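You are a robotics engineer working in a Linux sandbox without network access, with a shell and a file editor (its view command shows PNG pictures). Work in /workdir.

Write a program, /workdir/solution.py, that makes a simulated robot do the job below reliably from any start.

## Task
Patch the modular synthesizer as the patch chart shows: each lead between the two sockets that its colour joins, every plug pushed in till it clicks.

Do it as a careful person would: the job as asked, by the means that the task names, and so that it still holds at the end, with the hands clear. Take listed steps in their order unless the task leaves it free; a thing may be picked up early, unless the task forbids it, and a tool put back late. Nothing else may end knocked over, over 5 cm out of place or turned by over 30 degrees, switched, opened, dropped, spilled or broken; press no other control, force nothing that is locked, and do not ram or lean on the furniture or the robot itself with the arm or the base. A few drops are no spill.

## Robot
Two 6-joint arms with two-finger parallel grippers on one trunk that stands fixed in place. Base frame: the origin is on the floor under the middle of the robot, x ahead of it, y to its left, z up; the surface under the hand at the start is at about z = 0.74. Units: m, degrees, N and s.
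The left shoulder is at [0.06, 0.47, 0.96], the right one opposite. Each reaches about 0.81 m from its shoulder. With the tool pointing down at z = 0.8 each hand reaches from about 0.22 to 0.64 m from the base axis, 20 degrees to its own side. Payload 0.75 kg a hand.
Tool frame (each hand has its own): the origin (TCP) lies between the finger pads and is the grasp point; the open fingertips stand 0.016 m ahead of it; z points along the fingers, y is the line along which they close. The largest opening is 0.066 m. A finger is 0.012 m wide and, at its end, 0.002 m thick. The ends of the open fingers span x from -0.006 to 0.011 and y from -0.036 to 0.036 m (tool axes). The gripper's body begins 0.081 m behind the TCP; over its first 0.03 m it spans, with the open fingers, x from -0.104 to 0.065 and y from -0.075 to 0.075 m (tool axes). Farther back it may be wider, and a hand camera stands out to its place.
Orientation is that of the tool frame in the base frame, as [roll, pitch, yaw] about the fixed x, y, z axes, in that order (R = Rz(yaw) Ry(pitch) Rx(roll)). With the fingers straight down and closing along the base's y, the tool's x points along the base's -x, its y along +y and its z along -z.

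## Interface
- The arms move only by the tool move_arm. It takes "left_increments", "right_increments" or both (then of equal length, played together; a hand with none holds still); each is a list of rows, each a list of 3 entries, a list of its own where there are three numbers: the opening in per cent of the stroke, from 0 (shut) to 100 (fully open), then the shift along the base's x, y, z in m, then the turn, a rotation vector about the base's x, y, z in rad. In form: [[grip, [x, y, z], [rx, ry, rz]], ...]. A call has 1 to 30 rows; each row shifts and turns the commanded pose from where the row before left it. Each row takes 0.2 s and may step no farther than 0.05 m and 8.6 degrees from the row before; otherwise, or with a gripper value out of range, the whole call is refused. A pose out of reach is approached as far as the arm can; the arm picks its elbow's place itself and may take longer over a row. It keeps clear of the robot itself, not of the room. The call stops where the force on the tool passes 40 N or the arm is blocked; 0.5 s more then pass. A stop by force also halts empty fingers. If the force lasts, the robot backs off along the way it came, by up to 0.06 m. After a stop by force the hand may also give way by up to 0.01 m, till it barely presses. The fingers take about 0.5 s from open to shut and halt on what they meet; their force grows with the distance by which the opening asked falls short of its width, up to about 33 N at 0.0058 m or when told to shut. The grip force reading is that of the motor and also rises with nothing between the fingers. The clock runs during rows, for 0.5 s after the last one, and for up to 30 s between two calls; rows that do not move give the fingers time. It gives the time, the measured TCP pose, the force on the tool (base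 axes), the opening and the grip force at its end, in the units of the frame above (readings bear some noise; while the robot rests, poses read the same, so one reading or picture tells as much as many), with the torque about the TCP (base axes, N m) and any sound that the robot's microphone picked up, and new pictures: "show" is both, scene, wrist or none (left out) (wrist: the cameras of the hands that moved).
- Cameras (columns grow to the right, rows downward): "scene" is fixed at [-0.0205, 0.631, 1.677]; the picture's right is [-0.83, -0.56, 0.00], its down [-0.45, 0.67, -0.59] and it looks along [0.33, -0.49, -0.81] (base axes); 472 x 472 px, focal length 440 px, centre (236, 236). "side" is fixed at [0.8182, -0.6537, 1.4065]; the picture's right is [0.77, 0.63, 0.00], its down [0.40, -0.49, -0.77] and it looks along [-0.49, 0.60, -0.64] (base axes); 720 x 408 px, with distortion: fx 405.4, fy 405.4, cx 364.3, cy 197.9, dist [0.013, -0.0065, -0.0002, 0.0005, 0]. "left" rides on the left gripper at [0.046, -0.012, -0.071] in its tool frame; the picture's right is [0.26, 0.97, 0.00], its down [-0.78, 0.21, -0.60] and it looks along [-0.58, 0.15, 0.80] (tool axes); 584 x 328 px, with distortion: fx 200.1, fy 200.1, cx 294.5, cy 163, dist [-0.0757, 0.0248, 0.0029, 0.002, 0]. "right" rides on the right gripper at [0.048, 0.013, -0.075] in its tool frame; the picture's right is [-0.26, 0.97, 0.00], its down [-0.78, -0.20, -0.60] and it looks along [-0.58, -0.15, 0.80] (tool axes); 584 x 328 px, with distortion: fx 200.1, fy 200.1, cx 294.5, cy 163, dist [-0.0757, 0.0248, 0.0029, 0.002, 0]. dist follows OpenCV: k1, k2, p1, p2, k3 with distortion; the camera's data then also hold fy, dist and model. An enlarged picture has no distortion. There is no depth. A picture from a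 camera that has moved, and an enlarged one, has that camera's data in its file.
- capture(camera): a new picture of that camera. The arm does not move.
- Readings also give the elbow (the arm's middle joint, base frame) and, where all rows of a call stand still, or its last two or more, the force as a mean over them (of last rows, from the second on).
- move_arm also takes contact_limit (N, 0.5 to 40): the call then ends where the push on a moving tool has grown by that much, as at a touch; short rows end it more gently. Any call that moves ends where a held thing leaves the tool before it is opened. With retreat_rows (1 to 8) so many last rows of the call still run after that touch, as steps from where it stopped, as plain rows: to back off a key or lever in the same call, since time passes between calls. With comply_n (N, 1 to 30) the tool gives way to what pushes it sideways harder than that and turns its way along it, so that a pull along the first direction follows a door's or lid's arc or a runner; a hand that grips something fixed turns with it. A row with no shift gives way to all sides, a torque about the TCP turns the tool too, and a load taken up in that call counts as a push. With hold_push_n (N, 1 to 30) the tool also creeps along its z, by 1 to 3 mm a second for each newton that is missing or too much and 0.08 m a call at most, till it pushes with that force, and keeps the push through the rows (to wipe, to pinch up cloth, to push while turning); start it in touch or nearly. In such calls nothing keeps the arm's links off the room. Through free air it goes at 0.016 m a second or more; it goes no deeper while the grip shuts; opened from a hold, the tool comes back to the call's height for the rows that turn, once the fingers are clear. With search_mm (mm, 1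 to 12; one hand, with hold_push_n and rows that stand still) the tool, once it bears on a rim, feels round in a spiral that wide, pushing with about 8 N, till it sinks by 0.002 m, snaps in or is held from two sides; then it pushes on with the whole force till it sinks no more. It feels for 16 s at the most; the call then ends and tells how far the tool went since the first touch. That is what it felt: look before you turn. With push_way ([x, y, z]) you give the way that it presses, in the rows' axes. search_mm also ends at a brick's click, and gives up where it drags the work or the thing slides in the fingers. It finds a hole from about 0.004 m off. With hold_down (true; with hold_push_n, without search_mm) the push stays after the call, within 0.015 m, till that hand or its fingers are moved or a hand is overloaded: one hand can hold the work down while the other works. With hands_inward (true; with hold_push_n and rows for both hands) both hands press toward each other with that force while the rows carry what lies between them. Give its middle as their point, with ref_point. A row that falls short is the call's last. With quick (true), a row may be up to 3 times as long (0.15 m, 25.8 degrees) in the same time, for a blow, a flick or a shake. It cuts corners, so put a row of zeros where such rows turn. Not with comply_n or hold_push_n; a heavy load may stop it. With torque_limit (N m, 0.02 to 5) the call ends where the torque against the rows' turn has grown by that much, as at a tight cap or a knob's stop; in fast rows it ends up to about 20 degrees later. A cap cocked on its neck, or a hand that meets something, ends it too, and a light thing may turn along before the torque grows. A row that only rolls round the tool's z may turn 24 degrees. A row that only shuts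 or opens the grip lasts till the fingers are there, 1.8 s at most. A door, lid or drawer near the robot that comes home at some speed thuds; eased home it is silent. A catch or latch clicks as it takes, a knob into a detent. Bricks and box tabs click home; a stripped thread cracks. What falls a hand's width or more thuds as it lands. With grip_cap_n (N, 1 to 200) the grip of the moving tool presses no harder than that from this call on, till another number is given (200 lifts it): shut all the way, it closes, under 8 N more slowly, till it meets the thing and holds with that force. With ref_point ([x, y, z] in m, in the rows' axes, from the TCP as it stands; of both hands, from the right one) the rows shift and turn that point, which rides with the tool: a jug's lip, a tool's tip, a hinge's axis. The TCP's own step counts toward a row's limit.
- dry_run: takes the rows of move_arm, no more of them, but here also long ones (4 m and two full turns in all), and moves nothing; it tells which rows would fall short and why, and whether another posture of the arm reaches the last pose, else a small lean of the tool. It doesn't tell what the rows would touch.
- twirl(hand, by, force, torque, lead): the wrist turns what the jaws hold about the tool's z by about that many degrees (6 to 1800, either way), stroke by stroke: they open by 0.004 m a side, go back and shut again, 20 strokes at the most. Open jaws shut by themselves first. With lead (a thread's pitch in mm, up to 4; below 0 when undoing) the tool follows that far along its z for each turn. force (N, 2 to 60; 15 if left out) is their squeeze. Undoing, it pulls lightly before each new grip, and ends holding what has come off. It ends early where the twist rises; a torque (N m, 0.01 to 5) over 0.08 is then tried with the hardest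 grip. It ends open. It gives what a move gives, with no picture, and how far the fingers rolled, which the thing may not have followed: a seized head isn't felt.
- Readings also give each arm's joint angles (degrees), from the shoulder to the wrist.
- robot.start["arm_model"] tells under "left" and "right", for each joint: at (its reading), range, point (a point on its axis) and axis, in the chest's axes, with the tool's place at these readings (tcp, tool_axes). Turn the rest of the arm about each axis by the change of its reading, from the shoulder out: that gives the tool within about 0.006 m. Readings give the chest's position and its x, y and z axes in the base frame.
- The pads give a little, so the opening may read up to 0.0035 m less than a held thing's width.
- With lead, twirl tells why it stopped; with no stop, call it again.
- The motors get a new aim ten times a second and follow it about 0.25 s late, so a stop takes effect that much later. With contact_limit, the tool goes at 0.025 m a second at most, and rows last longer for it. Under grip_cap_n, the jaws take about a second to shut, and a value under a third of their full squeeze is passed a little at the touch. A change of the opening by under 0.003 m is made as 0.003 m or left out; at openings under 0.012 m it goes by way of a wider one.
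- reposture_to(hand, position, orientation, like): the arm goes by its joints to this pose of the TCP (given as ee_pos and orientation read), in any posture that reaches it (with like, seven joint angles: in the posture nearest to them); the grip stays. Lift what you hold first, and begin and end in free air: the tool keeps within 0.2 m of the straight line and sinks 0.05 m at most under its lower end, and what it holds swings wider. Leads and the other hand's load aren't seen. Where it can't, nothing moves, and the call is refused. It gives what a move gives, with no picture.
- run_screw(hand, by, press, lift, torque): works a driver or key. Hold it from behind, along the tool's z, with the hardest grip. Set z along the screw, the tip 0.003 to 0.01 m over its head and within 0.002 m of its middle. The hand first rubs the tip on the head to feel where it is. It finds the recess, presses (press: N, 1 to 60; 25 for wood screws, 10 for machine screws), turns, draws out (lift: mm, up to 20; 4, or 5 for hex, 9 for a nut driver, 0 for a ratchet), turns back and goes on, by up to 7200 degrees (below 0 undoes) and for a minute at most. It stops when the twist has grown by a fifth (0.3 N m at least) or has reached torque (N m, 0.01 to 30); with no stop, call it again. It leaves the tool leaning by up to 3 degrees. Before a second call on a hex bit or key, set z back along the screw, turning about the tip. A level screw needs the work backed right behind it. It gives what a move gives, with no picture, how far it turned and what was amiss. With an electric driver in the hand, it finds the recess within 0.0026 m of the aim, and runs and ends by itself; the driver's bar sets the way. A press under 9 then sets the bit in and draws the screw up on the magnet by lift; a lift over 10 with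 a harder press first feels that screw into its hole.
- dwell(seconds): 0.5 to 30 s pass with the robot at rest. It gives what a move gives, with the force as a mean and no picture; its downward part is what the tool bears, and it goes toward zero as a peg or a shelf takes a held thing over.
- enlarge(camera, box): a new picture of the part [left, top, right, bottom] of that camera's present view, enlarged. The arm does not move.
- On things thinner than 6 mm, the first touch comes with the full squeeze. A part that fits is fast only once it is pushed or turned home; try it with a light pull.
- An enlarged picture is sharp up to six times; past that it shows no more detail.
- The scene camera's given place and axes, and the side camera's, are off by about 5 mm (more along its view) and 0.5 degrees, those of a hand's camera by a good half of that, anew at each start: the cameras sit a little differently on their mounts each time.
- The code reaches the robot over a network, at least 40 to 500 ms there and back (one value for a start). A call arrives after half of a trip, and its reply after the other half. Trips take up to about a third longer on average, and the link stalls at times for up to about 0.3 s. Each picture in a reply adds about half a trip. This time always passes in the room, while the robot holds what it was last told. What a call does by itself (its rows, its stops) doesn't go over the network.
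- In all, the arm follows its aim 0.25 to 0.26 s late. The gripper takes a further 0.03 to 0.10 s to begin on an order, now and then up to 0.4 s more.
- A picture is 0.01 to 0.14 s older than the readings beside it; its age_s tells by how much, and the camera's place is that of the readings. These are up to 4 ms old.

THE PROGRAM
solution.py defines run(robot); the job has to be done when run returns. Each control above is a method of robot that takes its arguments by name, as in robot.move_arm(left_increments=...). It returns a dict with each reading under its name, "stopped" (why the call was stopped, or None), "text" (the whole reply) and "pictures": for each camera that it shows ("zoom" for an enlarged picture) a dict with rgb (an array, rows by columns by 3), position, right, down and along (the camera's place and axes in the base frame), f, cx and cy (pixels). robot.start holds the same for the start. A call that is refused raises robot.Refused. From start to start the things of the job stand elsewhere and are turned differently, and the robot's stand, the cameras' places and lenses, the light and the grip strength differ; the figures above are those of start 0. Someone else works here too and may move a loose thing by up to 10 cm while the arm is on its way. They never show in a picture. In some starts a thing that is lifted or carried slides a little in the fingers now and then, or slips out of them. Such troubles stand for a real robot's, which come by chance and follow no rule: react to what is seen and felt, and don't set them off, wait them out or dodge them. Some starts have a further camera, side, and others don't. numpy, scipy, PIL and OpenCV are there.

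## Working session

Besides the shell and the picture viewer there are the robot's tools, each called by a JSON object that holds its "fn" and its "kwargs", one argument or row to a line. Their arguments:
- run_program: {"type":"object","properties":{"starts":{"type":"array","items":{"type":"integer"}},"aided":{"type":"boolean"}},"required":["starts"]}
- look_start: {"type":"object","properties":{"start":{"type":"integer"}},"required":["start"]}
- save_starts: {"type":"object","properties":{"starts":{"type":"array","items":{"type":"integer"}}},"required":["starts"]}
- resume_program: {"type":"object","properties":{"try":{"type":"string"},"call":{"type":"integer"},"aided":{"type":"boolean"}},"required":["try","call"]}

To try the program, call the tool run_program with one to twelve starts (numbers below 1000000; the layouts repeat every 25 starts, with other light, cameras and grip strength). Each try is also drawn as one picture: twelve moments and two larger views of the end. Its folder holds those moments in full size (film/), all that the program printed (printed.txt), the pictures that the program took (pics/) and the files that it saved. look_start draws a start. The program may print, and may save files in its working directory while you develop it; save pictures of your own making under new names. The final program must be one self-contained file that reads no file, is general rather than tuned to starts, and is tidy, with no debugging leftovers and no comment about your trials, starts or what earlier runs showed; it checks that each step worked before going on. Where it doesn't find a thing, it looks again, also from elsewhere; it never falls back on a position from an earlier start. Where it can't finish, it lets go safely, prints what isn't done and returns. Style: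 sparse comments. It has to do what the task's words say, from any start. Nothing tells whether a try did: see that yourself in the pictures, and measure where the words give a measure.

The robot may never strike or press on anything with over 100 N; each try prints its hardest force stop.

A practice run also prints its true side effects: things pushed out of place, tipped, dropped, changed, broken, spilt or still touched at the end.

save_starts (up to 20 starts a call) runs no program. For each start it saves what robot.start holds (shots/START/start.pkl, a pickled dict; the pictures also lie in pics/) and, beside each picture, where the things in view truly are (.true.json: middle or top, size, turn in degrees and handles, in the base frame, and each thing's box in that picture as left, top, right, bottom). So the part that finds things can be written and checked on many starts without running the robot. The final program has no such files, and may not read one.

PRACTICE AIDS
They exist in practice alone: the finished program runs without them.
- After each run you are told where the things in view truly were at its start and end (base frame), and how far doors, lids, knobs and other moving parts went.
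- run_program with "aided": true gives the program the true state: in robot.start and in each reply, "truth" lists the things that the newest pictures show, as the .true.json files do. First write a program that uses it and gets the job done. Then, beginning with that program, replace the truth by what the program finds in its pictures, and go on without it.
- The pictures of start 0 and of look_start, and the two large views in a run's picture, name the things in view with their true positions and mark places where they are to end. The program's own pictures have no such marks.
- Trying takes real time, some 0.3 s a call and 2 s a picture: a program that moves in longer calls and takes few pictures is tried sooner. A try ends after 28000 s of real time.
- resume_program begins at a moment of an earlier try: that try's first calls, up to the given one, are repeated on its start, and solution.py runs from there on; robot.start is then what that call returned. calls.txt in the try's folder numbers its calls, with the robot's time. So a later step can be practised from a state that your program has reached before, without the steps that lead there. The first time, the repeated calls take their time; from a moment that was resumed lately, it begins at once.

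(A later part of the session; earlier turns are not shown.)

```bash
cd /workdir; cat src/c_panel.py
```

```text
# ---------------------------------------------------------------- the panel

SOCKETS = {(column, row): np.array([0.023 - 0.046 * row, 0.132 - 0.066 * column, 0])
           for column in range(5) for row in range(3) if (column, row) not in ((0, 2), (3, 2))}
RINGS = np.array(list(SOCKETS.values()))
KNOBS = np.array([[0.064, 0.132 - 0.066 * column, 0] for column in range(5)])
CASE_LOW, CASE_HIGH = np.array([-0.11, -0.178, -0.07]), np.array([0.11, 0.178, 0.001])
PANEL_HEIGHT, RING_RADIUS = 0.061, 0.0086


def ring_map(image, step):
    """How much each place of a rectified picture looks like a socket's white ring."""
    reach = int(0.0125 / step)
    radius = np.hypot(*np.mgrid[-reach:reach + 1, -reach:reach + 1]) * step
    ring = np.clip((0.0083 - radius) / step + 0.5, 0, 1) * np.clip((radius - 0.0035) / step + 0.5, 0, 1)
    disc = (radius < 0.0118).astype(np.float32)
    ring = blur(ring, 0.0008 / step)
    ring = (ring - (ring * disc).sum() / disc.sum()) * disc
    white = image.min(2).astype(np.float32)
    spread = cv2.filter2D(white * white, -1, disc) - cv2.filter2D(white, -1, disc) ** 2 / disc.sum()
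    return cv2.filter2D(white, -1, ring / np.sqrt((ring * ring).sum())) / np.sqrt(over(spread) + 64 * disc.sum())


def find_rings(view, plane, half, step=0.001, least=0.6):
    image, grid = view.rectify(plane, half, step)
    score = ring_map(image, step)
    peaks = (score == ndimage.maximum_filter(score, int(0.009 / step))) & (score > least)
    found = []
    for i, j in np.argwhere(peaks[1:-1, 1:-1]) + 1:
        fine = [(a - c) / min(a - 2 * b + c, -1e-6) / 2 for a, b, c in (score[i - 1:i + 2, j], score[i, j - 1:j + 2])]
        found.append(grid[i, j] + step * np.r_[fine, 0])
    return np.reshape(found, (-1, 3))


def centre_ring(view, ring, plug):
    """Moves a ring's pose onto its outline in the picture; also gives the share of the outline that was seen."""
    white, radius = blur(view.rgb.min(2), 0.7), RING_RADIUS
    turn = np.linspace(0, 2 * np.pi, 60, endpoint=False)
    way = vec(np.cos(turn), np.sin(turn), 0)
    for reach in (0.004, 0.002, 0.001):
        across = np.linspace(-reach, reach, 33)
        points = apply(ring, way[:, None] * (radius + across)[:, None])
        values = sample(white, view.project(points))
        fall = over(-np.gradient(values, axis=1))
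        share = over(fall - 0.4 * fall.max(1, keepdims=True)) * (abs(across - across[fall.argmax(1), None]) < 0.0008) + 1e-9
        edge = share @ across / share.sum(1)
        weight = np.clip((values[:, :16].max(1) - values[:, 17:].min(1)) / 60, 0, 1) * ~hidden(view, points[:, 16], plug)
        fit = least_squares(lambda x: np.r_[weight * (x[2] + way[:, :2] @ x[:2] - edge), radius + x[2] - RING_RADIUS] / 0.0002,
                            np.zeros(3), loss='cauchy', x_scale=0.001)
        ring, radius = ring @ pose(np.r_[fit.x[:2], 0]), radius + fit.x[2]
    return ring, (weight * (abs(fit.fun[:-1]) < 1)).mean() * (abs(radius - RING_RADIUS) < 0.0006)


def match_rings(view, panel):
    """Tells which ring is which socket, however far off the guess of the panel is."""
    found = find_rings(view, panel, (0.26, 0.34))
    if len(found) < 3:
        return None
    seen, model = found[:, :2] @ [1, 1j], RINGS[:, :2] @ [1, 1j]
    i, j = np.nonzero(np.triu(abs(seen[:, None] - seen) < 0.17, 1))
    k, m = np.nonzero(abs(abs(model[:, None] - model) - 0.09) < 0.05)
    gain = ((seen[i] - seen[j])[:, None] / (model[k] - model[m])).ravel()
    shift = np.repeat(seen[i], len(k)) - gain * np.tile(model[k], len(i))
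    sane = (abs(np.log(abs(gain))) < 0.22) & (abs(np.angle(gain)) < 1)
    if not sane.any():
        return None
    gain, shift = gain[sane, None], shift[sane, None]
    gaps = abs((gain * model + shift)[..., None] - seen)

    def redness(y):
        spots = gain * (np.linspace(-0.085, 0.045, 9) + 1j * y) + shift
        return np.median(chroma(sample(view.rgb, view.project(apply(panel, vec(spots.real, spots.imag, 0)))))[..., 0], 1)

    brown = np.clip(np.maximum(redness(0.02), redness(-0.02)) - np.maximum(redness(0.066), redness(-0.066)), -0.5, 0.5)
    best = (np.exp(-(gaps.min(2) / 0.008) ** 2).sum(1) + 4 * brown - 8 * abs(shift[:, 0])).argmax()
    good = gaps[best].min(1) < 0.012
    return RINGS[good], view.project(apply(panel, found[gaps[best].argmin(1)[good]]))


def sight_panel(view, panel, least=6):
    """The camera's pose in the panel's frame with a weight for its errors, or None."""
    match = match_rings(view, panel)
    if match is None:
        return None
    rings, pixels = match
    camera = inv(panel) @ view.pose
    for tolerance in (0.007, 0.003, 0.0012, None):
        if len(rings) < (4 if tolerance else least):
            return None
        fit = least_squares(lambda x: np.r_[np.nan_to_num(view.project(rings, camera @ nudge(x)) - pixels).ravel() / 0.2,
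                                            x * 3], np.zeros(6), loss='soft_l1', x_scale=0.01)
        camera = camera @ nudge(fit.x)
        if tolerance:
            panel = view.pose @ inv(camera)
            found = find_rings(view, panel, (0.08, 0.17))
            if not len(found):
                return None
            gaps = norm(RINGS[:, None] - found)
            good = gaps.min(1) < tolerance
            rings, pixels = RINGS[good], view.project(apply(panel, found[gaps.argmin(1)[good]]))
    doubt = np.linalg.inv(fit.jac.T @ fit.jac) + np.diag(np.repeat([0.0005, 0.12 * DEG], 3) ** 2)
    return camera, np.linalg.inv(np.linalg.cholesky(doubt))


def finger_edges(view, opening):
    """The fingers' outline as a list of (start, end, ray through a measured point), in the tool's frame."""
    grey, mount = view.rgb.astype(np.float32).mean(2), view.pose
    lines = [(side * (a + opening / 2 * Y), side * (b + opening / 2 * Y)) for side in np.array([[1, 1, 1], [1, -1, 1]])
             for a, b in zip(FINGER_OUTLINE, FINGER_OUTLINE[1:])]
    ends = np.repeat(lines, 10, 0)
    points = ends[:, 0] + np.tile(np.linspace(0.15, 0.85, 10), len(lines))[:, None] * (ends[:, 1] - ends[:, 0])
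    way = unit(view.project(ends[:, 1]) - view.project(ends[:, 0]))
    outward = way[:, ::-1] * [1, -1] * np.sign(ends[:, 0, 1:2])
    across = np.linspace(-3.5, 3.5, 29)

    def profiles(pixels):
        return sample(grey, pixels[..., None, :] + across[:, None] * outward[:, None])

    def cost(shifts):
        values = profiles(view.project(points - shifts[:, None]))
        return -np.clip(values[..., 16:22].mean(-1) - values[..., 7:13].mean(-1), -40, 70).mean(1)

    shift, contrast = minimise(cost, np.zeros(3), np.full(3, 0.009), rounds=8)
    pixels = view.project(points - shift)
    values = profiles(pixels)
    slope = np.gradient(ndimage.gaussian_filter1d(values, 2, 1), axis=1)
    weight = over(slope - 0.4 * slope.max(1, keepdims=True)) + 1e-9
    rays = view.rays(pixels + outward * (weight @ across / weight.sum(1))[:, None]) @ mount[:3, :3]
    good = values[:, -4] - values[:, 3] > 40
    return (ends[good], rays[good]) if contrast < -25 else None


class Calibration:
    """Joint offsets, camera mounts and the panel's pose, fitted to all sightings together."""

    def __init__(self, arms, panel):
        self.arms, self.sightings, self.edges = arms, [], []
        self.values = self.guess = np.r_[np.zeros(24), place(panel), np.arctan2(panel[1, 0], panel[0, 0])]

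    def unpack(self, values):
        parts = {arm.side: (part[:6], arm.given_mount @ nudge(part[6:]))
                 for arm, part in zip(self.arms, values[:24].reshape(2, 12))}
        return parts, pose(values[24:27]) @ rz(values[27])

    def misfit(self, values):
        parts, panel = self.unpack(values)
        out = [values[:24] / np.tile(np.repeat([3 * DEG, 3 * DEG, 0.003, 0.35 * DEG], 3), 2),
               (values - self.guess)[24:] / [0.1, 0.1, 0.015, 1]]
        for arm, reading, camera, weight in self.sightings:
            offset, mount = parts[arm.side]
            out.append(weight @ between(panel @ camera, arm.forward(reading + offset) @ mount))
        for arm, ends, rays in self.edges:
            mount = parts[arm.side][1]
            normals = unit(np.cross(ends[:, 0] - place(mount), ends[:, 1] - place(mount)))
            out.append(dot(normals, rays @ mount[:3, :3].T) / 0.003)
        return np.concatenate(out)

    def solve(self):
        fit = least_squares(self.misfit, self.values, loss='soft_l1', f_scale=2, x_scale=0.01, ftol=1e-6)
        self.values = fit.x
        parts, panel = self.unpack(fit.x)
        for arm in self.arms:
            arm.offset, arm.mount = parts[arm.side]
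        return panel


# ---------------------------------------------------------------- the chart
# Its pose has the origin in the middle of the lower edge, x up the sheet and z out of it.

CHART_LEAN, CHART_HALF_WIDTH, CHART_HEIGHT = 60 * DEG, 0.21, 0.297
CHART_DOTS = np.vstack([RINGS, KNOBS]) * 1.165 + [0.134, 0, 0]
# Each dot, then four places on the bare paper around it.
CHART_SPOTS = (CHART_DOTS[:, None] + 0.017 * vec([0, 0.75, 0.75, -0.3, -0.3], [0, 0.75, -0.75, 1, -1], 0)).reshape(-1, 3)
INKS = {'red': (0.84, 0.25, 0.24), 'yellow': (0.97, 0.87, 0.3), 'blue': (0.27, 0.42, 0.88), 'green': (0.36, 0.72, 0.38),
        'orange': (0.97, 0.57, 0.25), None: (0.42, 0.4, 0.37)}


def find_chart(view, table):
    scale = view.f[0] / norm([0.8, 0, table + 0.1] - place(view.pose))
    white = np.log(blur(view.rgb.min(2), 0.004 * scale) + 20)

    def chart(x):
        return pose(vec(x[..., 0], x[..., 1], table)) @ rz(x[..., 2]) @ ry(-CHART_LEAN - x[..., 3])

    def cost(x, most):
        values = sample(white, view.project(apply(chart(x), CHART_SPOTS))).reshape(len(x), -1, 5)
        paper = np.sort(values[..., 1:], -1)[..., 1]
        return -(np.clip(paper - values[..., 0], -0.3, most) * (paper > np.log(90))).mean(1)

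    best, contrast = minimise(lambda x: cost(x, 0.5), [0.72, 0, 0, 0], [0.24, 0.33, 0.6, 0.01], first=40000, size=900)
    note('chart contrast', contrast) #dev
    return chart(minimise(lambda x: cost(x, 3), best, [0.01, 0.01, 0.05, 0.01])[0]) if contrast < -0.27 else None


def read_chart(view, chart):
    """The two sockets of each colour, or None."""
    scale = view.f[0] / norm(place(chart) - place(view.pose))
    colours = sample(blur(view.rgb, 0.0018 * scale), view.project(apply(chart, CHART_SPOTS))).reshape(-1, 5, 3)[:len(RINGS)]
    gaps = norm((colours[:, 0] / (np.median(colours[:, 1:], 1) + 1))[:, None] - list(INKS.values()))
    names = [list(INKS)[i] for i in gaps.argmin(1)]
    patch = {colour: [key for key, name in zip(SOCKETS, names) if name == colour] for colour in INKS if colour}
    return patch if gaps.min(1).max() < 0.4 and all(len(keys) == 2 for keys in patch.values()) else None
```

```bash
cd /workdir; cat src/d_plug.py
```

```text
# ---------------------------------------------------------------- plugs
# A plug's pose has its origin in the middle of the barrel and z toward the tip of the pin.

BARREL_RADIUS, BARREL_END, PIN_RADIUS, TIP, BOOT_END = 0.00725, 0.018, 0.003175, 0.048, -0.0285
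PIN_LENGTH = TIP - BARREL_END
# How far apart the two plugs of a lead may be without pulling it taut.
LEASH = 0.33
PLUG_BALLS = np.array([[0, 0, z, BARREL_RADIUS if z < BARREL_END else PIN_RADIUS]
                       for z in (-0.022, -0.011, 0, 0.011, 0.024, 0.034, 0.045)])
# Middle and spread of log(red / green) and log(green / blue), and the least brightness.
COLOURS = {'red': ((1.4, 0.25), (0.8, 0.45), 40), 'orange': ((0.8, 1.25), (0.36, 0.65), 110),
           'yellow': ((0.22, 1.45), (0.24, 0.75), 90), 'green': ((-0.8, 0.8), (0.65, 0.75), 30),
           'blue': ((-0.6, -0.8), (0.55, 0.5), 40)}


def boot(plug):
    return place(plug) + BOOT_END * axis(plug)


def ends(plug):
    return apply(plug, np.outer([BOOT_END, TIP], Z))


def hidden(view, points, plug, margin=0.0012):
    """Which points lie behind the plug, as the camera sees them."""
    along = np.arange(-0.027, TIP - 0.002, 0.002)
    rod = apply(plug, np.outer(along, Z)) - place(view.pose)
    gaps = norm(np.cross(unit(points - place(view.pose))[..., None, :], rod))
    return (gaps < np.where(along < BARREL_END - 0.001, BARREL_RADIUS, PIN_RADIUS) + margin).any(-1)


def colour_map(rgb, colour):
    middle, spread, least = COLOURS[colour]
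    rgb = blur(rgb, 0.7)
    return np.clip((1.25 - norm((chroma(rgb) - middle) / spread)) * 2, 0, 1).astype(np.float32) * np.clip(
        (rgb.max(-1) - least) / (0.4 * least) + 0.5, 0, 1)


def outline(plugs, view, count, girth=1.0, pin_girth=None):
    """Pixels along the barrel's outline in four runs, then, with pin_girth, five runs for pin and boot; and their normals."""
    middle, along = place(plugs)[..., None, :], axis(plugs)[..., None, :]
    sight = place(view.pose) - middle
    height = dot(sight, along)
    toward = sight - height[..., None] * along
    distance, toward, share = norm(toward), unit(toward), (np.arange(count) + 0.5) / count
    side = np.cross(along, toward)

    def run(z, radius, angle):
        z, radius, angle = (part[..., None] for part in np.broadcast_arrays(z, radius, angle, share)[:3])
        return middle + z * along + radius * (np.cos(angle) * toward + np.sin(angle) * side)

    def graze(radius):
        return np.arccos(np.minimum(radius / distance, 1))

    def flanks(back, front, thin, thick):
        return [run(back + t * (front - back), thin + t * (thick - thin), sign * graze(thick))
                for t, sign in ((share, 1), (1 - share, -1))]

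    def rim(z, radius, seen, t):
        return run(z, radius, np.where(seen, graze(radius) + t * 2 * (np.pi - graze(radius)), graze(radius) * (1 - 2 * t)))

    radius = 0.0071 * girth
    runs = flanks(-0.017, 0.0175, radius, radius) + [rim(BARREL_END, radius, height > BARREL_END, share),
                                                     rim(-0.0181, 0.93 * radius, height < -BARREL_END, 1 - share)]
    if pin_girth:
        radius, ball = 0.0031 * pin_girth, middle + (TIP - PIN_RADIUS) * along
        ahead = unit(np.cross(side, unit(place(view.pose) - ball)))
        turn = (share[:, None] - 0.5) * 2.4
        runs += flanks(0.026, 0.044, radius, radius) + flanks(-0.027, -0.021, 0.003, 0.0039)
        runs += [ball - 0.003 * (np.cos(turn) * ahead + np.sin(turn) * side)]
    pixels = view.project(np.stack(runs, -3))
    return pixels, unit(np.gradient(pixels, axis=-2))[..., ::-1] * [-1, 1]


def near(base, pivot=0.0):
    """Poses near base, from three shifts and two turns about a point on the plug's axis."""
    return lambda x: base @ pose(x[..., :3] + pivot * Z) @ rx(x[..., 3]) @ ry(x[..., 4]) @ pose(-pivot * Z)


class PlugPicture:
    """Judges how well poses of a plug of one colour agree with a picture."""

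    def __init__(self, view, colour, about):
        self.view = view
        self.radius = view.f[0] * BARREL_RADIUS / max((inv(view.pose) @ np.r_[about, 1])[2], 0.03)
        self.colour = colour_map(view.rgb, colour)
        self.soft = blur(self.colour, max(0.2 * self.radius, 0.5))
        self.light = blur(view.rgb.max(2), max(0.08 * self.radius, 0.5))
        self.smooth = 16 * np.sqrt(blur(view.rgb, 0.8) + 6)

    def agreement(self, plugs):
        pixels, normals = outline(plugs, self.view, 6)
        reach = max(0.3 * self.radius, 1.2) * normals
        contrast = (sample(self.soft, pixels - reach) - sample(self.soft, pixels + reach)).mean(-1) @ [0.3, 0.3, 0.2, 0.2]
        spots = self.view.project(apply(plugs, np.outer([-0.011, 0, 0.011, -0.032, -0.036, 0.032, 0.036, -0.025, 0.025], Z)))
        colour, light = sample(self.colour, spots), np.log(sample(self.light, spots) + 20)
        tail = colour[..., 3:5].mean(-1) - colour[..., 5:7].mean(-1) + np.clip(light[..., 8] - light[..., 7], -1, 1)
        return contrast + 0.2 * colour[..., :3].mean(-1) + 0.1 * tail

    def contour(self, plug, girths=(0, 0)):
        return map(np.nan_to_num, outline(plug, self.view, 12, 1 + girths[0], 1 + girths[1]))

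    def edges(self, plug, girths, width):
        """The edges nearest to the outline, with their normals and weights."""
        pixels, normals = self.contour(plug, girths)
        across = np.linspace(-1, 1, 41) * max(width * self.radius, 2.5)
        line = pixels[..., None, :] + across[:, None] * normals[..., None, :]
        slope = norm(np.gradient(sample(self.smooth, line), across, axis=2))
        peak = (slope * np.exp(-1.5 * (across / across[-1]) ** 2)).argmax(2)[..., None]
        top = np.take_along_axis(slope, peak, 2)
        share = over(slope - 0.5 * top) * (abs(across - across[peak]) < 2.5) + 1e-9
        colour = sample(self.colour, line)
        weight = np.clip(top[..., 0] / 5 - 0.4, 0, 1) * ((line > 2) & (line < self.view.size - 3)).all((2, 3))
        weight[:4] *= np.clip(2 * (colour[:4, :, :8].mean(2) - colour[:4, :, -4:].mean(2)), 0, 1)
        weight[4:] *= 1 - colour[4:].max(2)
        return (pixels + normals * (share @ across / share.sum(2))[..., None], normals,
                weight * np.array([1, 1, 0.5, 0.4, 0.7, 0.7, 0.5, 0.5, 0.6])[:, None])


def fit_plug(views, colour, model, spread):
    """The best of the model's poses for five values within about spread, and a score that is near 1 if sure."""
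    pictures = [PlugPicture(view, colour, place(model(np.zeros(5)))) for view in views]
    spread = np.array(spread, float)

    def cost(values):
        plugs = model(values)
        return 0.04 * ((values / spread) ** 2).sum(-1) - np.mean([p.agreement(plugs) for p in pictures], 0)

    # The barrel is faceted, so its width as seen is an unknown of each picture.
    values = np.r_[minimise(cost, np.zeros(5), spread, rounds=16)[0], np.zeros(2 * len(views))]
    doubt = np.r_[spread / 2, np.full(2 * len(views), 0.03)]
    for width in (0.5, 0.35, 0.2, 0.15):
        edges = [p.edges(model(values), g, width) for p, g in zip(pictures, values[5:].reshape(-1, 2))]

        def misfit(x):
            out = [x / doubt]
            for p, girths, (found, normals, weight) in zip(pictures, x[5:].reshape(-1, 2), edges):
                gaps = dot(next(p.contour(model(x), girths)) - found, normals) / (0.3 + 0.06 * width * p.radius)
                out.append((weight * np.sign(gaps) * np.sqrt(np.log1p(gaps ** 2))).ravel())
            return np.concatenate(out)

        values = least_squares(misfit, values, x_scale=np.minimum(doubt, 0.05), max_nfev=12).x
    plug = model(values)
    return plug, float(min(p.agreement(plug) for p in pictures))


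def barrels(view, colour, height):
    """Rays to the patches of a colour that are too thick to be cable, the thickest first."""
    thick = ndimage.distance_transform_edt(cv2.morphologyEx(
        (colour_map(view.rgb, colour) > 0.4).astype(np.uint8), cv2.MORPH_CLOSE, np.ones((3, 3))))
    thick = blur(thick, 1.5)
    peaks = np.argwhere((thick == ndimage.maximum_filter(thick, 7)) & (thick > 1.2))
    if not len(peaks):
        return []
    rays = view.rays(peaks[:, ::-1])
    reach = (height - place(view.pose)[2]) / np.minimum(rays[:, 2], -0.05)
    ratio = thick[tuple(peaks.T)] * reach * (rays @ axis(view.pose)) / view.f[0] / BARREL_RADIUS
    return [rays[i] for i in np.argsort(-ratio) if 0.5 < ratio[i] < 2.5]
```

```bash
cd /workdir; cat src/e_rig.py
```

```text
# ---------------------------------------------------------------- moving and looking

class Rig:
    """The two arms and what they have to keep clear of."""

    def __init__(self, robot):
        self.robot = robot
        self.left, self.right = self.arms = [Arm(robot.start, side) for side in ('left', 'right')]
        self.panel = pose([0.48, 0, 0.8])
        self.chart = None
        self.seated = {}
        self.colour = None
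        self.clicks = 0

    @property
    def table(self):
        return place(self.panel)[2] - PANEL_HEIGHT

    def other(self, arm):
        return self.right if arm is self.left else self.left

    def call(self, name, **arguments):
        reply = getattr(self.robot, name)(**arguments)
        self.clicks += any('snap' in line or 'click' in line for line in reply['text'].split('\n') if line.startswith('heard'))
        if 'left_ee_pos' in reply:
            for arm in self.arms:
                arm.read(reply)
        return reply

    def room(self, points):
        """Distance from points to the table, the synthesizer with its knobs and plugs, and the chart."""
        local = (points - place(self.panel)) @ self.panel[:3, :3]
        gap = np.minimum(points[..., 2] - self.table, box_distance(local, CASE_LOW, CASE_HIGH))
        posts = [(knob, 0.011, 0.017) for knob in KNOBS] + [(SOCKETS[key], BARREL_RADIUS, 0.052) for key in self.seated]
        near = gap < 0.11
        close, least = local[near], gap[near]
        for foot, radius, height in posts:
            aside = np.hypot(close[:, 0] - foot[0], close[:, 1] - foot[1]) - radius
            above = close[:, 2] - height
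            least = np.minimum(least, np.hypot(over(aside), over(above)) + np.minimum(np.maximum(aside, above), 0))
        gap[near] = least
        return np.minimum(gap, self.chart_distance(points))

    def chart_distance(self, points):
        sheet = pose([0.55, 0, self.table]) @ ry(-CHART_LEAN) if self.chart is None else self.chart
        local = (points - place(sheet)) @ sheet[:3, :3]
        return box_distance(local, np.array([-0.2, -CHART_HALF_WIDTH, -0.25]), np.array([CHART_HEIGHT, CHART_HALF_WIDTH, 0.003]))

    def body(self, arm, joints, opening=None, hold=None):
        points, radii = arm.balls(joints, arm.opening if opening is None else opening)
        radii = radii + np.minimum(0.3 * radii, 0.006)
        if hold is not None:
            points = np.concatenate([points, apply(arm.forward(joints) @ hold, PLUG_BALLS[:, :3])], -2)
            radii = np.r_[radii, PLUG_BALLS[:, 3]]
        return points, radii

    def clearance(self, body, against=None):
        points, radii = body
        gap = (self.room(points) - radii).min(-1)
        return gap if against is None else np.minimum(gap, apart(body, against))

    def standing(self, arm):
        return self.body(arm, arm.joints, hold=arm.hold)

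    def drive(self, arm, commands, show='none'):
        rows = arm.rows(commands)
        for first in range(0, len(rows), 30):
            reply = self.call('move_arm', show=show if first + 30 >= len(rows) else 'none',
                              **{arm.side + '_increments': rows[first:first + 30]})
            if reply['stopped']:
                for each in self.arms:
                    each.command = each.reading - sag(each.joints) - each.yielding(each.reading, each.wrench)
                raise Failed('the %s arm was stopped: %s' % (arm.side, reply['stopped']))
        arm.command = commands[-1]
        return reply

    def follow(self, arm, path, speed=0.2, **options):
        reply = self.drive(arm, arm.commands(path, speed), **options)
        note('   miss', arm.side, between(arm.forward(path[-1]), arm.tool)[:3] * 1000, (path[-1] - arm.joints) / DEG) #dev
        rest = arm.reading - sag(arm.joints)
        if abs(arm.command - rest).max() > 3 * DEG and norm(arm.wrench[:3]) < 15:
            arm.command = rest
        return reply

    def relax(self, arm):
        self.drive(arm, np.linspace(arm.command, arm.reading - sag(arm.joints), 5)[[1, 2, 3, 4, 4]])

    def glide(self, arm, tool, speed=0.08, **options):
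        """A straight move of the tool."""
        start = arm.tool
        path = arm.solve(start @ nudge(np.linspace(0, 1, 21)[1:, None] * between(start, tool)))
        if path[:, 2].min() < 8 * DEG or abs(np.diff(np.vstack([arm.joints, path]), axis=0)).max() > 0.5:
            raise Failed('a straight move is out of reach')
        return self.follow(arm, path, speed, **options)

    def settle(self, arm, tool, tolerance=0.001, tries=2, speed=0.05):
        for _ in range(tries):
            miss = between(arm.tool, tool)
            if norm(miss[:3]) > tolerance or norm(miss[3:]) > 1.5 * DEG:
                self.glide(arm, tool, speed)

    def set_grip(self, arm, opening):
        arm.grip = opening
        self.drive(arm, np.array([arm.command] * 2))

    def tether(self, arm):
        """Where the other end of the lead in this hand is held or plugged in, or None."""
        other = self.other(arm)
        if arm.hold is None:
            return None
        if other.hold is not None:
            return boot(other.tool @ other.hold)
        return next((boot(self.seat(key)) for key, colour in self.seated.items() if colour == self.colour), None)

    def seat(self, key):
        return self.panel @ pose(SOCKETS[key] + BARREL_END * Z) @ ry(np.pi)

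    def route(self, arm, goal):
        start, against, tether = arm.joints, self.standing(self.other(arm)), self.tether(arm)
        opening = max(arm.opening, arm.grip)

        def paths(bends, count):
            t = np.linspace(0, 1, count + 1)[1:, None]
            return (start + t * (goal - start) + 3 * t * (1 - t) ** 2 * bends[..., None, :6]
                    + 3 * t * t * (1 - t) * bends[..., None, 6:])

        def gaps(joints):
            return self.clearance(self.body(arm, joints, opening, arm.hold), against)

        ends = np.minimum(gaps(np.array([start, goal])), 0.035)
        share = np.linspace(0, 1, 21)[1:]
        span = max(abs(goal - start).max(), 0.02) * 0.08
        wanted = np.minimum(0.035, np.minimum(ends[0] + share * span, ends[1] + (1 - share) * span)) - 0.002
        allowed = max(arm.strain(start), arm.strain(goal)) + 0.01

        def faults(bends):
            joints = paths(bends, 20)
            out = over(wanted - gaps(joints)).max(-1) + 0.1 * over(arm.strain(joints) - allowed).max(-1)
            if tether is not None:
                reach = norm(boot(arm.forward(joints) @ arm.hold) - tether)
                out += over(reach - np.maximum(reach[..., [0, -1]].max(-1, keepdims=True), LEASH)).max(-1) * 0.3
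            return out

        bends = np.zeros(12)
        if faults(bends) > 0.004:
            bends, _ = minimise(lambda b: 100 * faults(b) + 0.3 * norm(b * np.tile([1, 1, 1, 0.4, 0.4, 0.2], 2)),
                                bends, np.full(12, 0.7), rounds=12, size=50, first=150)
            if gaps(paths(bends, 40)).min() < min(ends.min(), 0.004) - 0.004:
                raise Failed('no free way for the %s arm' % arm.side)
        return paths(bends, 40)

    def travel(self, arm, goal, **options):
        return self.follow(arm, self.route(arm, goal), 0.2 if arm.hold is None else 0.15, **options)

    def view(self, arm, reply=None):
        reply = reply or self.call('capture', camera=arm.side)
        return View(reply['pictures'][arm.side], arm.tool @ arm.mount)

    def zoom(self, arm, points, margin):
        """An enlarged picture from a hand's camera that takes in the points."""
        camera, lens = arm.tool @ arm.mount, arm.lens
        pixels = np.nan_to_num(lens.project(np.reshape(points, (-1, 3)), camera))
        pad = lens.f[0] * margin / norm(np.reshape(points, (-1, 3)) - place(camera)).min()
        half = np.minimum(np.maximum(np.ptp(pixels, axis=0) / 2 + pad, lens.size / 12), lens.size / 2 - 1)
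        middle = np.clip((pixels.min(0) + pixels.max(0)) / 2, half, lens.size - 1 - half)
        box = np.r_[middle - half, middle + half].round().astype(int).tolist()
        return View(self.call('enlarge', camera=arm.side, box=box)['pictures']['zoom'], camera)

    def viewpoint(self, arm, point, distance, azimuth=None, tilt=25 * DEG, roll=0.0, aim=-13 * DEG):
        """Joint angles from which the hand's camera sees a point, the tool about as azimuth, tilt and roll say."""
        if azimuth is None:
            azimuth = np.arctan2(*(point - arm.shoulder)[1::-1])
        wish, against = np.array([azimuth, tilt, roll, distance]), self.standing(self.other(arm))

        def joints(x):
            return arm.solve(pose(point) @ rz(x[..., 0]) @ ry(np.pi - x[..., 1]) @ rz(x[..., 2])
                             @ pose(-place(arm.mount) - x[..., 3:] * vec(np.sin(aim), 0, np.cos(aim))))

        def cost(x):
            q = joints(x)
            gap = self.clearance(self.body(arm, q, max(arm.opening, arm.grip), arm.hold), against)
            return 30 * arm.strain(q) + 300 * over(0.025 - gap) + (((x - wish) * [1, 1.5, 0.7, 8]) ** 2).sum(-1)

        best, _ = minimise(cost, wish, [1.2, 0.7, 1.5, 0.6 * distance], rounds=8, size=100, first=400)
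        if arm.strain(joints(best)) > 0.02:
            raise Failed('no view for the %s hand' % arm.side)
        return joints(best)

    def look(self, arm, point, distance, **wish):
        return self.view(arm, self.travel(arm, self.viewpoint(arm, point, distance, **wish), show='wrist'))

    def park(self, arm):
        goal = arm.solve(pose(arm.shoulder + [0.3, -0.04 * arm.sign, 0]) @ ry(np.pi))
        if abs(goal - arm.joints).max() > 0.05:
            self.travel(arm, goal)

    def glimpse(self):
        """A rough place of the panel, from the fixed camera."""
        picture = self.call('capture', camera='scene')['pictures']['scene']
        view = View(picture, camera_pose(picture))
        sighting = sight_panel(view, self.panel)
        if sighting:
            panel = view.pose @ inv(sighting[0])
            ray = place(panel) - place(view.pose)
            middle = place(panel) + ray * (place(self.panel)[2] - place(panel)[2]) / ray[2]
            self.panel = pose(middle) @ rz(np.arctan2(panel[1, 0], panel[0, 0]))

    def read_chart(self):
        point = np.array([0.76, place(self.panel)[1], self.table + 0.1])
        for arm, distance, tilt, aside in ((self.left, 0.5, 40, 0), (self.right, 0.42, 25, 0), (self.left, 0.38, 20, 0.15),
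                                           (self.right, 0.45, 45, -0.15), (self.left, 0.33, 30, 0), (self.right, 0.33, 15, 0)):
            arm.grip = STROKE
            view = self.look(arm, point + aside * Y * (self.chart is None), distance, tilt=tilt * DEG, aim=-22 * DEG)
            chart = find_chart(view, self.table)
            patch = chart is not None and read_chart(view, chart)
            note('chart', None if chart is None else place(chart), patch) #dev
            if chart is not None:
                self.chart, point = chart, apply(chart, CHART_DOTS[:len(RINGS)]).mean(0)
            self.park(arm)
            if patch:
                return patch
        raise Failed('the chart could not be read')

    def calibrate(self):
        for arm in self.arms:
            self.park(arm)
        self.glimpse()
        calibration = Calibration(self.arms, self.panel)
        for arm in self.arms:
            for shift in ([0.45, 0.03, -0.06], [0.5, 0.1, -0.08], [0.4, -0.05, -0.04]):
                tool = pose(arm.shoulder + np.multiply(shift, [1, arm.sign, 1])) @ ry(190 * DEG)
                picture = self.travel(arm, arm.solve(tool), show='wrist')['pictures'][arm.side]
                edges = finger_edges(View(picture, arm.given_mount), arm.opening)
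                if edges and len(edges[0]) > 45:
                    calibration.edges.append((arm, *edges))
                    break
            calibration.solve()
            arm.grip, seen = 0.012, 0
            for aside, distance, swing, tilt, roll in SURVEY:
                point = apply(self.panel, [[-0.02, aside * arm.sign, 0]])[0]
                azimuth = np.arctan2(*(point - arm.shoulder)[1::-1]) + swing * DEG * arm.sign
                view = self.look(arm, point, distance, azimuth=azimuth, tilt=tilt * DEG, roll=roll * DEG * arm.sign)
                sighting = sight_panel(view, self.panel, 6 if seen > 1 else 8)
                if sighting and (seen < 2 or norm(place(self.panel @ sighting[0]) - place(view.pose)) < 0.015):
                    calibration.sightings.append((arm, arm.reading, *sighting))
                    self.panel, seen = calibration.solve(), seen + 1
                if seen == 7:
                    break
            if seen < 4:
                raise Failed('the panel was not found')
            self.park(arm)


# Views of the panel: place along it, distance, and the tool's swing, tilt and roll.
SURVEY = [(0, 0.33, 0, 25, 0), (0, 0.27, 0, 35, 50), (0.04, 0.2, 25, 30, -50), (0.04, 0.22, 0, 25, -130),
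          (0, 0.19, 0, 30, 0), (0.05, 0.2, -25, 20, 90), (0, 0.21, -10, 35, 140), (0, 0.38, 0, 30, 20), (0.05, 0.25, 15, 15, 0),
          (0, 0.25, -15, 35, -30), (-0.03, 0.28, 0, 45, 30), (0.03, 0.18, 10, 30, 40)]


def apart(body, other):
    (a, a_radii), (b, b_radii) = body, other
    squares = dot(a, a)[..., :, None] + dot(b, b)[..., None, :] - 2 * a @ np.swapaxes(b, -1, -2)
    return (np.sqrt(over(squares)) - a_radii[:, None] - b_radii).min((-1, -2))
```

```bash
cd /workdir; cat src/f_job.py
```

```text
# ---------------------------------------------------------------- the job

PAD = 0.0037
# Places along a plug where the fingers close on it.
PIN_GRIP, NECK_GRIP, BARREL_GRIP = 0.034, 0.011, -0.004


def grasp(angle, along, depth):
    """A plug's pose in the tool's frame: its angle to the fingers, where on it they close, and where in them it lies."""
    return pose(vec(PAD, 0, depth)) @ ry(angle) @ pose(vec(0, 0, -along))


def grip_place(hold):
    return dot([PAD, 0, 0.008] - place(hold), axis(hold))


def grip_angle(hold):
    return np.arctan2(hold[0, 2], hold[2, 2])


def from_behind(hold):
    return hold is not None and 0 < grip_angle(hold) < 55 * DEG and grip_place(hold) < 0.012


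def fits(opening, along):
    """Whether the fingers' opening is that of a grip at this place."""
    return 0.003 < opening < 0.0065 if along > BARREL_END + 0.004 else 0.0115 < opening < 0.0155


def nearest_roll(plug, hold, tool):
    """The pose nearest to the tool's that holds the plug so."""
    tools = plug @ rz(np.linspace(-np.pi, np.pi, 1441)) @ inv(hold)
    return tools[norm(between(tool, tools)[:, 3:]).argmin()]


class Job(Rig):
    def __init__(self, robot):
        super().__init__(robot)
        self.last_seen = {}

    # ---- finding loose plugs

    def support(self, view, ray):
        """Where a ray meets a barrel that lies on the synthesizer or on the table; None if it meets neither."""
        eye = place(view.pose)
        top, low = (eye + ray * (height + BARREL_RADIUS - eye[2]) / ray[2] for height in (place(self.panel)[2], self.table))
        point = top if box_distance(apply(inv(self.panel), [top])[0], CASE_LOW, CASE_HIGH + 0.02 * Z) < 0 else low
        clear = self.chart_distance(np.linspace(eye, point, 80)).min() > 0.002
        return point if clear and 0.12 < point[0] < 0.85 and abs(point[1]) < 0.8 else None

    def spot(self, view, colour):
        known = [self.seat(key) for key in self.seated if self.seated[key] == colour]
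        known += [arm.tool @ arm.hold for arm in self.arms if arm.hold is not None and colour == self.colour]
        found = []
        for ray in barrels(view, colour, self.table + BARREL_RADIUS)[:8]:
            point = self.support(view, ray)
            if point is None or any(hidden(view, point, plug, 0.004) for plug in known + found):
                continue
            plug, score = fit_plug([view], colour, near(facing(point, X)), [0.002, 0.015, 0.015, 3.3, 0.2])
            if score < 0.7:
                sight = facing(point - 0.02 * ray, ray)
                plug, score = fit_plug([view], colour, lambda x: pose(apply(sight, x[..., None, :3])[..., 0, :]) @ rz(x[..., 3])
                                       @ ry(2 + x[..., 4]), [0.012, 0.012, 0.04, 3.3, 1.2])
                score -= 0.1
            note('   spot', colour, place(plug) * 1000, axis(plug), score) #dev
            if score > 0.7 and len(found) < 2:
                found.append(plug)
        return found

    def find(self, arms, wanted):
        """Loose plugs of the lead in work; looks where they were last seen, then everywhere in turn."""
        middle = place(self.panel)
        points = [np.array([x, middle[1] + y, self.table]) for x in (0.52, 0.64, 0.41, 0.29) for y in (0.36, -0.36)]
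        points += [middle + [x, y, 0] for x in (-0.15, -0.03, 0.08) for y in (0.1, -0.1)]
        hint = self.last_seen.get(self.colour)
        if hint is not None:
            points = [hint] + sorted(points, key=lambda point: norm(point - hint))
        best = []
        for point in points:
            arm = self.left if point[1] > middle[1] else self.right
            if arm not in arms:
                continue
            if len(arms) > 1:
                self.park(self.other(arm))
            arm.grip = STROKE
            view = self.look(arm, point, 0.22 if point is hint else 0.33, tilt=8 * DEG, aim=-12 * DEG)
            for colour in COLOURS:
                if colour == self.colour or colour not in self.last_seen:
                    plugs = self.spot(view, colour)
                    if plugs:
                        self.last_seen[colour] = np.mean([place(plug) for plug in plugs], 0)
                    if colour == self.colour:
                        found = plugs
            if len(found) >= wanted or found and (best or point is hint):
                return found
            best = found or best
            if found:
                points.insert(1 + next(i for i, each in enumerate(points) if each is point), self.last_seen[self.colour])
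        if not best:
            raise Failed('no loose %s plug was found' % self.colour)
        return best

    # ---- picking up

    def awkward(self, arm, joints):
        """Soft cost of a posture: near a joint's limit or a singularity."""
        q = joints - arm.offset
        return (30 * arm.strain(joints) + 3 * over(35 * DEG - q[..., 4]) ** 2 + 3 * over(35 * DEG - q[..., 2]) ** 2
                + 0.1 * q[..., 3] ** 2 + 0.02 * q[..., 5] ** 2)

    def clutter(self, view, plug):
        """Places around a plug where a cable or another plug lies."""
        image, grid = view.rectify(pose(place(plug) + 0.022 * axis(plug) - 0.004 * Z), (0.035, 0.035), 0.0007)
        coloured = np.max([colour_map(image, colour) for colour in COLOURS], 0) > 0.5
        points = grid[::2, ::2][coloured[::2, ::2]] + place(plug) + 0.022 * axis(plug) - 0.004 * Z
        return points[~hidden(view, points, plug, 0.002)]

    def plan_pick(self, arm, plug, clutter=np.zeros((0, 3))):
        against = self.standing(self.other(arm))

        def tools(x):
            return plug @ rz(x[..., 0]) @ inv(grasp(x[..., 1], x[..., 3], x[..., 2]))

        def cost(x, along, leeway, opening):
            tool = tools(x)
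            q, before = arm.solve(tool), arm.solve(tool @ pose(-0.045 * Z))
            gap = self.clearance(self.body(arm, q, opening), against)
            local = abs(apply(inv(tool), clutter) - [PAD, 0, 0])
            caught = ((local[..., 0] < 0.008) & (local[..., 1] < opening / 2 + 0.004)).sum(-1)
            return (self.awkward(arm, q) + 30 * arm.strain(before) + 2000 * over(-gap) + 8 * axis(tool, 1)[..., 2] ** 2
                    + 0.5 * (x[..., 1] + 78 * DEG) ** 2 + 300 * over(x[..., 2] - 0.012) + 30 * abs(x[..., 2] - 0.004)
                    + 0.1 * ((x[..., 3] - along) / leeway) ** 4 + np.minimum(0.06 * caught, 1.5 + 0.01 * caught))

        options = []
        for along, leeway, opening, penalty in ((PIN_GRIP, 0.004, 0.022, 0), (PIN_GRIP, 0.004, 0.014, 0.3), (NECK_GRIP, 0.001, 0.027, 0.5)):
            if not options or min(options)[0] > penalty + 0.3:
                best, value = minimise(lambda x: cost(x, along, leeway, opening), [0, -75 * DEG, 0.009, along],
                                       [np.pi, 50 * DEG, 0.005, leeway], size=200, first=1000)
                options.append((value + penalty, opening, best))
        value, opening, best = min(options)
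        note('pick plan', best[:2] / DEG, best[2:] * 1000, opening, value, len(clutter), arm.solve(tools(best)) / DEG) #dev
        return value, tools(best), opening

    def pick(self, arms, plugs):
        choices = [(self.plan_pick(arm, plug), arm, plug) for plug in plugs for arm in arms
                   if norm(place(plug) - arm.shoulder) < 0.85]
        if not choices:
            raise Failed('the %s plug is out of reach' % self.colour)
        (value, tool, opening), arm, plug = min(choices, key=lambda c: c[0][0] + 15 * abs(place(c[2] - self.panel)[1]))
        if len(plugs) > 1:
            self.last_seen[self.colour] = next(place(each) for each in plugs if each is not plug)
        for _ in range(3):
            if value > 8:
                raise Failed('the %s plug cannot be reached' % self.colour)
            arm.grip = 0.045
            self.travel(arm, arm.solve(tool @ pose(-0.045 * Z)))
            view = self.zoom(arm, ends(plug), 0.025)
            level = facing([*place(plug)[:2], self.table + BARREL_RADIUS], axis(plug) * [1, 1, 0])
            plug, score = fit_plug([view], self.colour, near(level, BARREL_END), [0.002, 0.015, 0.015, 0.4, 0.2])
            note('close', place(plug) * 1000, self.table * 1000, axis(plug), score) #dev
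            if score < 0.75:
                raise Failed('the %s plug is not where it was' % self.colour)
            value, tool, opening = self.plan_pick(arm, plug, self.clutter(view, plug))
            miss = between(arm.tool, tool @ pose(-0.045 * Z))
            if value < 8 and norm(miss[:3]) < 0.035 and norm(miss[3:]) < 25 * DEG:
                break
        else:
            raise Failed('no steady view of the %s plug' % self.colour)
        arm.grip = opening
        self.glide(arm, tool @ pose(-0.016 * Z))
        self.settle(arm, tool @ pose(-0.012 * Z), 0.002, 1)
        self.glide(arm, tool @ pose(0.001 * Z), 0.04)
        note('at pick', between(tool, arm.tool)[:3] * 1000, arm.wrench[:3]) #dev
        self.take(arm, plug)
        self.glide(arm, pose(0.05 * Z) @ arm.tool)
        self.inspect(arm)

    def take(self, arm, plug):
        hold = inv(arm.tool) @ plug
        self.set_grip(arm, 0)
        note('gripped', arm.opening * 1000, place(hold) * 1000) #dev
        if not fits(arm.opening, grip_place(hold)):
            self.let_go(arm)
            raise Failed('the %s hand missed the plug' % arm.side)
        arm.hold = arm.anchor = pose(place(hold) * [1, 0, 1]) @ ry(grip_angle(hold))

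    def let_go(self, arm):
        self.set_grip(arm, 0.026)
        arm.hold = None
        self.glide(arm, arm.tool @ pose(-0.05 * Z))

    def inspect(self, arm, also=np.zeros((0, 3))):
        """Measures where the plug lies in the fingers."""
        if arm.opening < 0.0025:
            raise Failed('the %s hand lost the plug' % arm.side)
        view = self.zoom(arm, np.vstack([ends(arm.tool @ arm.hold), also]), 0.018)
        spread = np.array([0.003, 0.0015, 0.006, 0.04, 0.2])
        for _ in range(4):
            along = grip_place(arm.anchor)
            plug, score = fit_plug([view], self.colour, near(arm.tool @ arm.anchor, along), spread)
            arm.hold = inv(arm.tool) @ plug
            change = between(arm.anchor @ pose(along * Z), arm.hold @ pose(along * Z))
            note('in hand', arm.side, place(arm.hold) * 1000, float(grip_angle(arm.hold) / DEG), float(arm.hold[1, 2] / DEG), 'change', change[:3] * 1000, change[3:] / DEG, score, arm.opening * 1000) #dev
            if score > 0.75 and (abs(change[[0, 2, 4]]) < 0.5 * spread[::2]).all():
                return view
            arm.anchor = pose(place(arm.hold) * [1, 0, 1]) @ ry(grip_angle(arm.hold))
        if score < 0.6:
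            raise Failed('the plug was not seen in the %s hand' % arm.side)
        return view

    # ---- passing from hand to hand

    def ready_place(self, arm):
        """In front of the panel, so that the cable hangs clear of the sockets."""
        return apply(self.panel, [[-0.13, 0.07 * arm.sign, 0.12]])[0]

    def plan_handover(self, giver, hold):
        taker, tether, home = self.other(giver), self.tether(giver), self.ready_place(giver)
        slack = 40 if tether is not None else 4
        tether = self.last_seen[self.colour] if tether is None else tether

        def plugs(x):
            return pose(x[..., :3]) @ rx(x[..., 3]) @ ry(np.pi + x[..., 4])

        def joints(x):
            tool = plugs(x) @ rz(x[..., 6]) @ inv(hold)
            return giver.solve(plugs(x) @ rz(x[..., 5]) @ inv(giver.hold)), taker.solve(tool), taker.solve(tool @ pose(-0.045 * Z))

        def cost(x):
            give, take, before = joints(x)
            a, b = self.body(giver, give, 0.026, giver.hold), self.body(taker, take, 0.036)
            bare = self.body(giver, give, 0.02)
            cost = self.awkward(giver, give) + self.awkward(taker, take) + 30 * taker.strain(before)
            cost += 200 * (over(0.03 - self.clearance(a)) + over(0.03 - self.clearance(b)) + over(0.012 - apart(bare, b)))
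            cost += 1.5 * dot(x[..., 3:5], x[..., 3:5]) + slack * over(norm(boot(plugs(x)) - tether) - LEASH)
            return cost + 30 * norm(x[..., :3] - home) ** 2

        best, value = minimise(cost, np.r_[home, 0, 0, 0, 0], [0.08, 0.12, 0.06, 0.7, 0.7, np.pi, np.pi], rounds=20, size=200)
        note('handover plan', best[:3] * 1000, best[3:] / DEG, value, joints(best)[0] / DEG, joints(best)[1] / DEG) #dev
        return joints(best)

    def hand_over(self, giver, hold):
        taker = self.other(giver)
        give, take, before = self.plan_handover(giver, hold)
        if apart(self.body(giver, give, hold=giver.hold), self.standing(taker)) < 0.03:
            self.park(taker)
        self.travel(giver, give)
        self.inspect(giver)
        taker.grip = 0.04
        self.travel(taker, before)
        plug = giver.tool @ giver.hold
        view = self.zoom(taker, ends(plug), 0.02)
        seen, score = fit_plug([view], self.colour, near(plug), [0.004, 0.004, 0.004, 0.06, 0.06])
        note('taker sees', between(plug, seen)[:3] * 1000, between(plug, seen)[3:] / DEG, score) #dev
        if score < 0.7:
            raise Failed('the %s hand does not see the plug' % taker.side)
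        tool = nearest_roll(seen, hold, taker.forward(take))
        taker.grip = 0.032
        self.glide(taker, tool @ pose(-0.025 * Z))
        self.glide(taker, tool, 0.05)
        self.settle(taker, tool, 0.002, 1)
        note('at handover', between(tool, taker.tool)[:3] * 1000, taker.wrench[:3], giver.wrench[:3]) #dev
        self.take(taker, seen)
        self.let_go(giver)
        self.inspect(taker)

    def stand_by(self, arm, key):
        """Brings the second plug of a lead within its reach of the socket, out of the other hand's way."""
        other, home = self.other(arm), self.ready_place(arm) + [0, 0.08 * arm.sign, 0]
        tool = self.plan_insert(other, key, other.hold)[1]
        bodies = [self.body(other, other.solve(each), 0.03, other.hold) for each in (tool, pose(0.08 * Z) @ tool, other.tool)]
        tethers = np.array([boot(self.seat(key)), boot(self.seat(key)) + 0.08 * Z, self.tether(arm)])

        def plugs(x):
            return pose(x[..., :3]) @ rx(x[..., 3]) @ ry(np.pi + x[..., 4]) @ rz(x[..., 5])

        def cost(x):
            q = arm.solve(plugs(x) @ inv(arm.hold))
            body = self.body(arm, q, hold=arm.hold)
            return (self.awkward(arm, q) + 200 * over(0.04 - self.clearance(body)) + sum(100 * over(0.06 - apart(body, b)) for b in bodies)
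                    + 60 * over(norm(boot(plugs(x))[..., None, :] - tethers) - LEASH + 0.03).max(-1)
                    + 0.5 * dot(x[..., 3:5], x[..., 3:5]) + 30 * norm(x[..., :3] - home) ** 2)

        best, value = minimise(cost, np.r_[home, 0, 0, 0], [0.08, 0.12, 0.06, 0.9, 0.9, np.pi], size=150, first=800)
        note('stand by', best[:3] * 1000, best[3:] / DEG, value) #dev
        self.travel(arm, arm.solve(plugs(best) @ inv(arm.hold)))

    # ---- plugging in

    def plan_insert(self, arm, key, hold=None):
        def holds(x):
            return grasp(x[..., 1], BARREL_GRIP, 0.004) if hold is None else hold

        def tools(x):
            return self.seat(key) @ rz(x[..., 0]) @ inv(holds(x))

        others = np.array([place(self.seat(each)) + [0, 0, z] for each in self.seated if each != key for z in (0, 0.02, 0.04)] + [Z])

        def cost(x):
            tool = tools(x)
            q, before = arm.solve(tool), arm.solve(pose(0.06 * Z) @ tool)
            gap = self.clearance(self.body(arm, q, 0.024))
            ring = place(self.seat(key)) - BARREL_END * Z
            sight = unit(place(tool @ arm.mount) + 0.036 * Z - ring)[..., None, :]
            blocked = over(0.018 - np.where(dot(others - ring, sight) > 0, norm(np.cross(others - ring, sight)), 1)).max(-1)
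            return (self.awkward(arm, q) + self.awkward(arm, before) + 300 * over(0.004 - gap) + 40 * blocked
                    + 3 * (x[..., 1] - 25 * DEG) ** 2)

        best, value = minimise(cost, [0, 35 * DEG], [np.pi, 25 * DEG], rounds=8, size=100, first=500)
        note('insert plan', arm.side, key, best / DEG, value, arm.solve(tools(best)) / DEG) #dev
        return value, tools(best), grip_angle(holds(best))

    def line_up(self, arm, key):
        """The tool's pose with its plug home in the socket, from a picture of both."""
        ring = self.panel @ pose(SOCKETS[key])
        view = self.inspect(arm, [place(ring)])
        seen, share = centre_ring(view, ring, arm.tool @ arm.hold)
        note('ring', place(inv(ring) @ seen) * 1000, share, 'tip', apply(inv(seen), ends(arm.tool @ arm.hold))[1] * 1000) #dev
        if share < 0.3:
            raise Failed('the socket was not seen')
        return nearest_roll(seen @ pose(BARREL_END * Z) @ ry(np.pi), arm.hold, arm.tool)

    def press(self, arm, home, force, sway, advance=0.002):
        """Pushes straight down while rocking the plug, so that no side load jams it; gives the way left to home."""
        height = place(arm.tool - home)[2] - advance
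        joints = arm.solve(pose(height * Z) @ home)
        friction = 0.8 * PLAY * np.sign(arm.solve(pose((height - 0.004) * Z) @ home) - joints) * [0, 1, 1, 0, 0, 0]
        turn, radius = np.arange(12) * np.pi / 4, sway * np.array([0.4, 0.8, 1, 1, 1, 1, 0.8, 0.6, 0.5, 0.4, 0.2, 0])
        commands = joints - arm.offset - sag(joints) + friction + arm.yielding(
            joints, vec(radius * np.cos(turn), radius * np.sin(turn), -force, 0, 0, 0))
        commands += np.outer(over(1 - np.arange(1, 13) / 3), arm.command - commands[-1])
        self.drive(arm, commands)
        note('press', force, (place(arm.tool) - place(home)) * 1000, arm.wrench[:3], self.clicks) #dev
        return place(arm.tool - home)[2]

    def enter(self, arm, key):
        """Sets the pin into the socket; gives the tool's pose with the plug home."""
        for _ in range(5):
            home = self.line_up(arm, key)
            self.glide(arm, pose((PIN_LENGTH + 0.005) * Z) @ home, 0.04)
            home = self.line_up(arm, key)
            self.glide(arm, pose((PIN_LENGTH - 0.003) * Z) @ home, 0.02)
            left = place(arm.tool - home)[2]
            note('down', (place(arm.tool) - place(home)) * 1000, arm.wrench[:3]) #dev
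            for _ in range(3):
                before, left = left, self.press(arm, home, 2, 2, 0.004)
                if left < PIN_LENGTH - 0.008:
                    return home
                if before - left < 0.001:
                    break
            self.relax(arm)
            self.line_up(arm, key)
            self.glide(arm, pose((PIN_LENGTH + 0.012) * Z) @ home, 0.04)
        raise Failed('the pin did not find its socket')

    def push_home(self, arm, home, forces):
        clicks = self.clicks
        for force in forces:
            left = self.press(arm, home, force, 4)
            if self.clicks > clicks or left < -0.006:
                break
        self.relax(arm)
        return self.clicks > clicks

    def insert(self, arm, key):
        tool = self.plan_insert(arm, key, arm.hold)[1]
        self.travel(arm, arm.solve(pose((PIN_LENGTH + 0.06) * Z) @ tool))
        self.glide(arm, pose((PIN_LENGTH + 0.014) * Z) @ tool)
        checkpoint(self) #dev
        home = self.enter(arm, key)
        if not self.push_home(arm, home, (6, 10, 14, 17, 19, 21, 23, 25, 25)):
            raise Failed('the plug did not click')
        self.seated[key] = self.colour
        self.let_go(arm)
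        snap(self, place(self.panel) + [-0.05, 0, 0], 0.3) #dev

    # ---- the whole job

    def step(self, keys):
        """Takes the lead in work one move nearer to its open sockets."""
        holders = [arm for arm in self.arms if arm.hold is not None]
        if not holders:
            return self.pick(self.arms, self.find(self.arms, len(keys)))
        first = max(holders, key=lambda arm: from_behind(arm.hold))
        other = self.other(first)
        direct = first if from_behind(first.hold) else other
        plans = [(self.plan_insert(arm, key), arm, key) for key in keys for arm in self.arms]
        (_, _, angle), arm, key = min(plans, key=lambda p: p[0][0] + 2 * (p[1] is not direct) + 5 * p[1].sign * SOCKETS[p[2]][1])
        along = grip_place(first.hold)
        if arm is other and not from_behind(first.hold):
            self.hand_over(first, grasp(angle, min(BARREL_GRIP, along - 0.022), 0.004))
        elif arm is other or not from_behind(first.hold):
            self.hand_over(first, grasp(-80 * DEG, PIN_GRIP + 0.002 if along < 0.024 else NECK_GRIP - 0.002, 0.006))
        else:
            if len(keys) > 1 and other.hold is None and norm(self.last_seen[self.colour] - boot(self.seat(key))) > LEASH - 0.05:
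                self.pick([other], self.find([other], 1))
            if other.hold is None:
                self.park(other)
            else:
                self.stand_by(other, key)
            self.insert(arm, key)

    def recover(self):
        for arm in self.arms:
            if arm.hold is not None and arm.opening < 0.0025:
                arm.hold = None

    def patch_lead(self, colour, sockets):
        self.colour, failures = colour, 0
        while failures < 2:
            keys = [key for key in sockets if key not in self.seated]
            if not keys:
                return
            checkpoint(self) #dev
            try:
                self.step(keys)
            except Failed as trouble:
                note('TROUBLE', trouble) #dev
                snap(self, place(self.panel), 0.5) #dev
                failures += 1
                self.recover()
        raise Failed('the %s lead could not be patched' % colour)

    def work(self):
        if self.chart is None:
            self.calibrate()
            self.patch = self.read_chart()
        # Near sockets first: the cables hang toward the robot.
        for colour in sorted(self.patch, key=lambda c: (sorted(-row for _, row in self.patch[c])[::-1], -max(self.patch[c])[0])):
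            self.patch_lead(colour, self.patch[colour])
        for arm in self.arms:
            self.park(arm)
```

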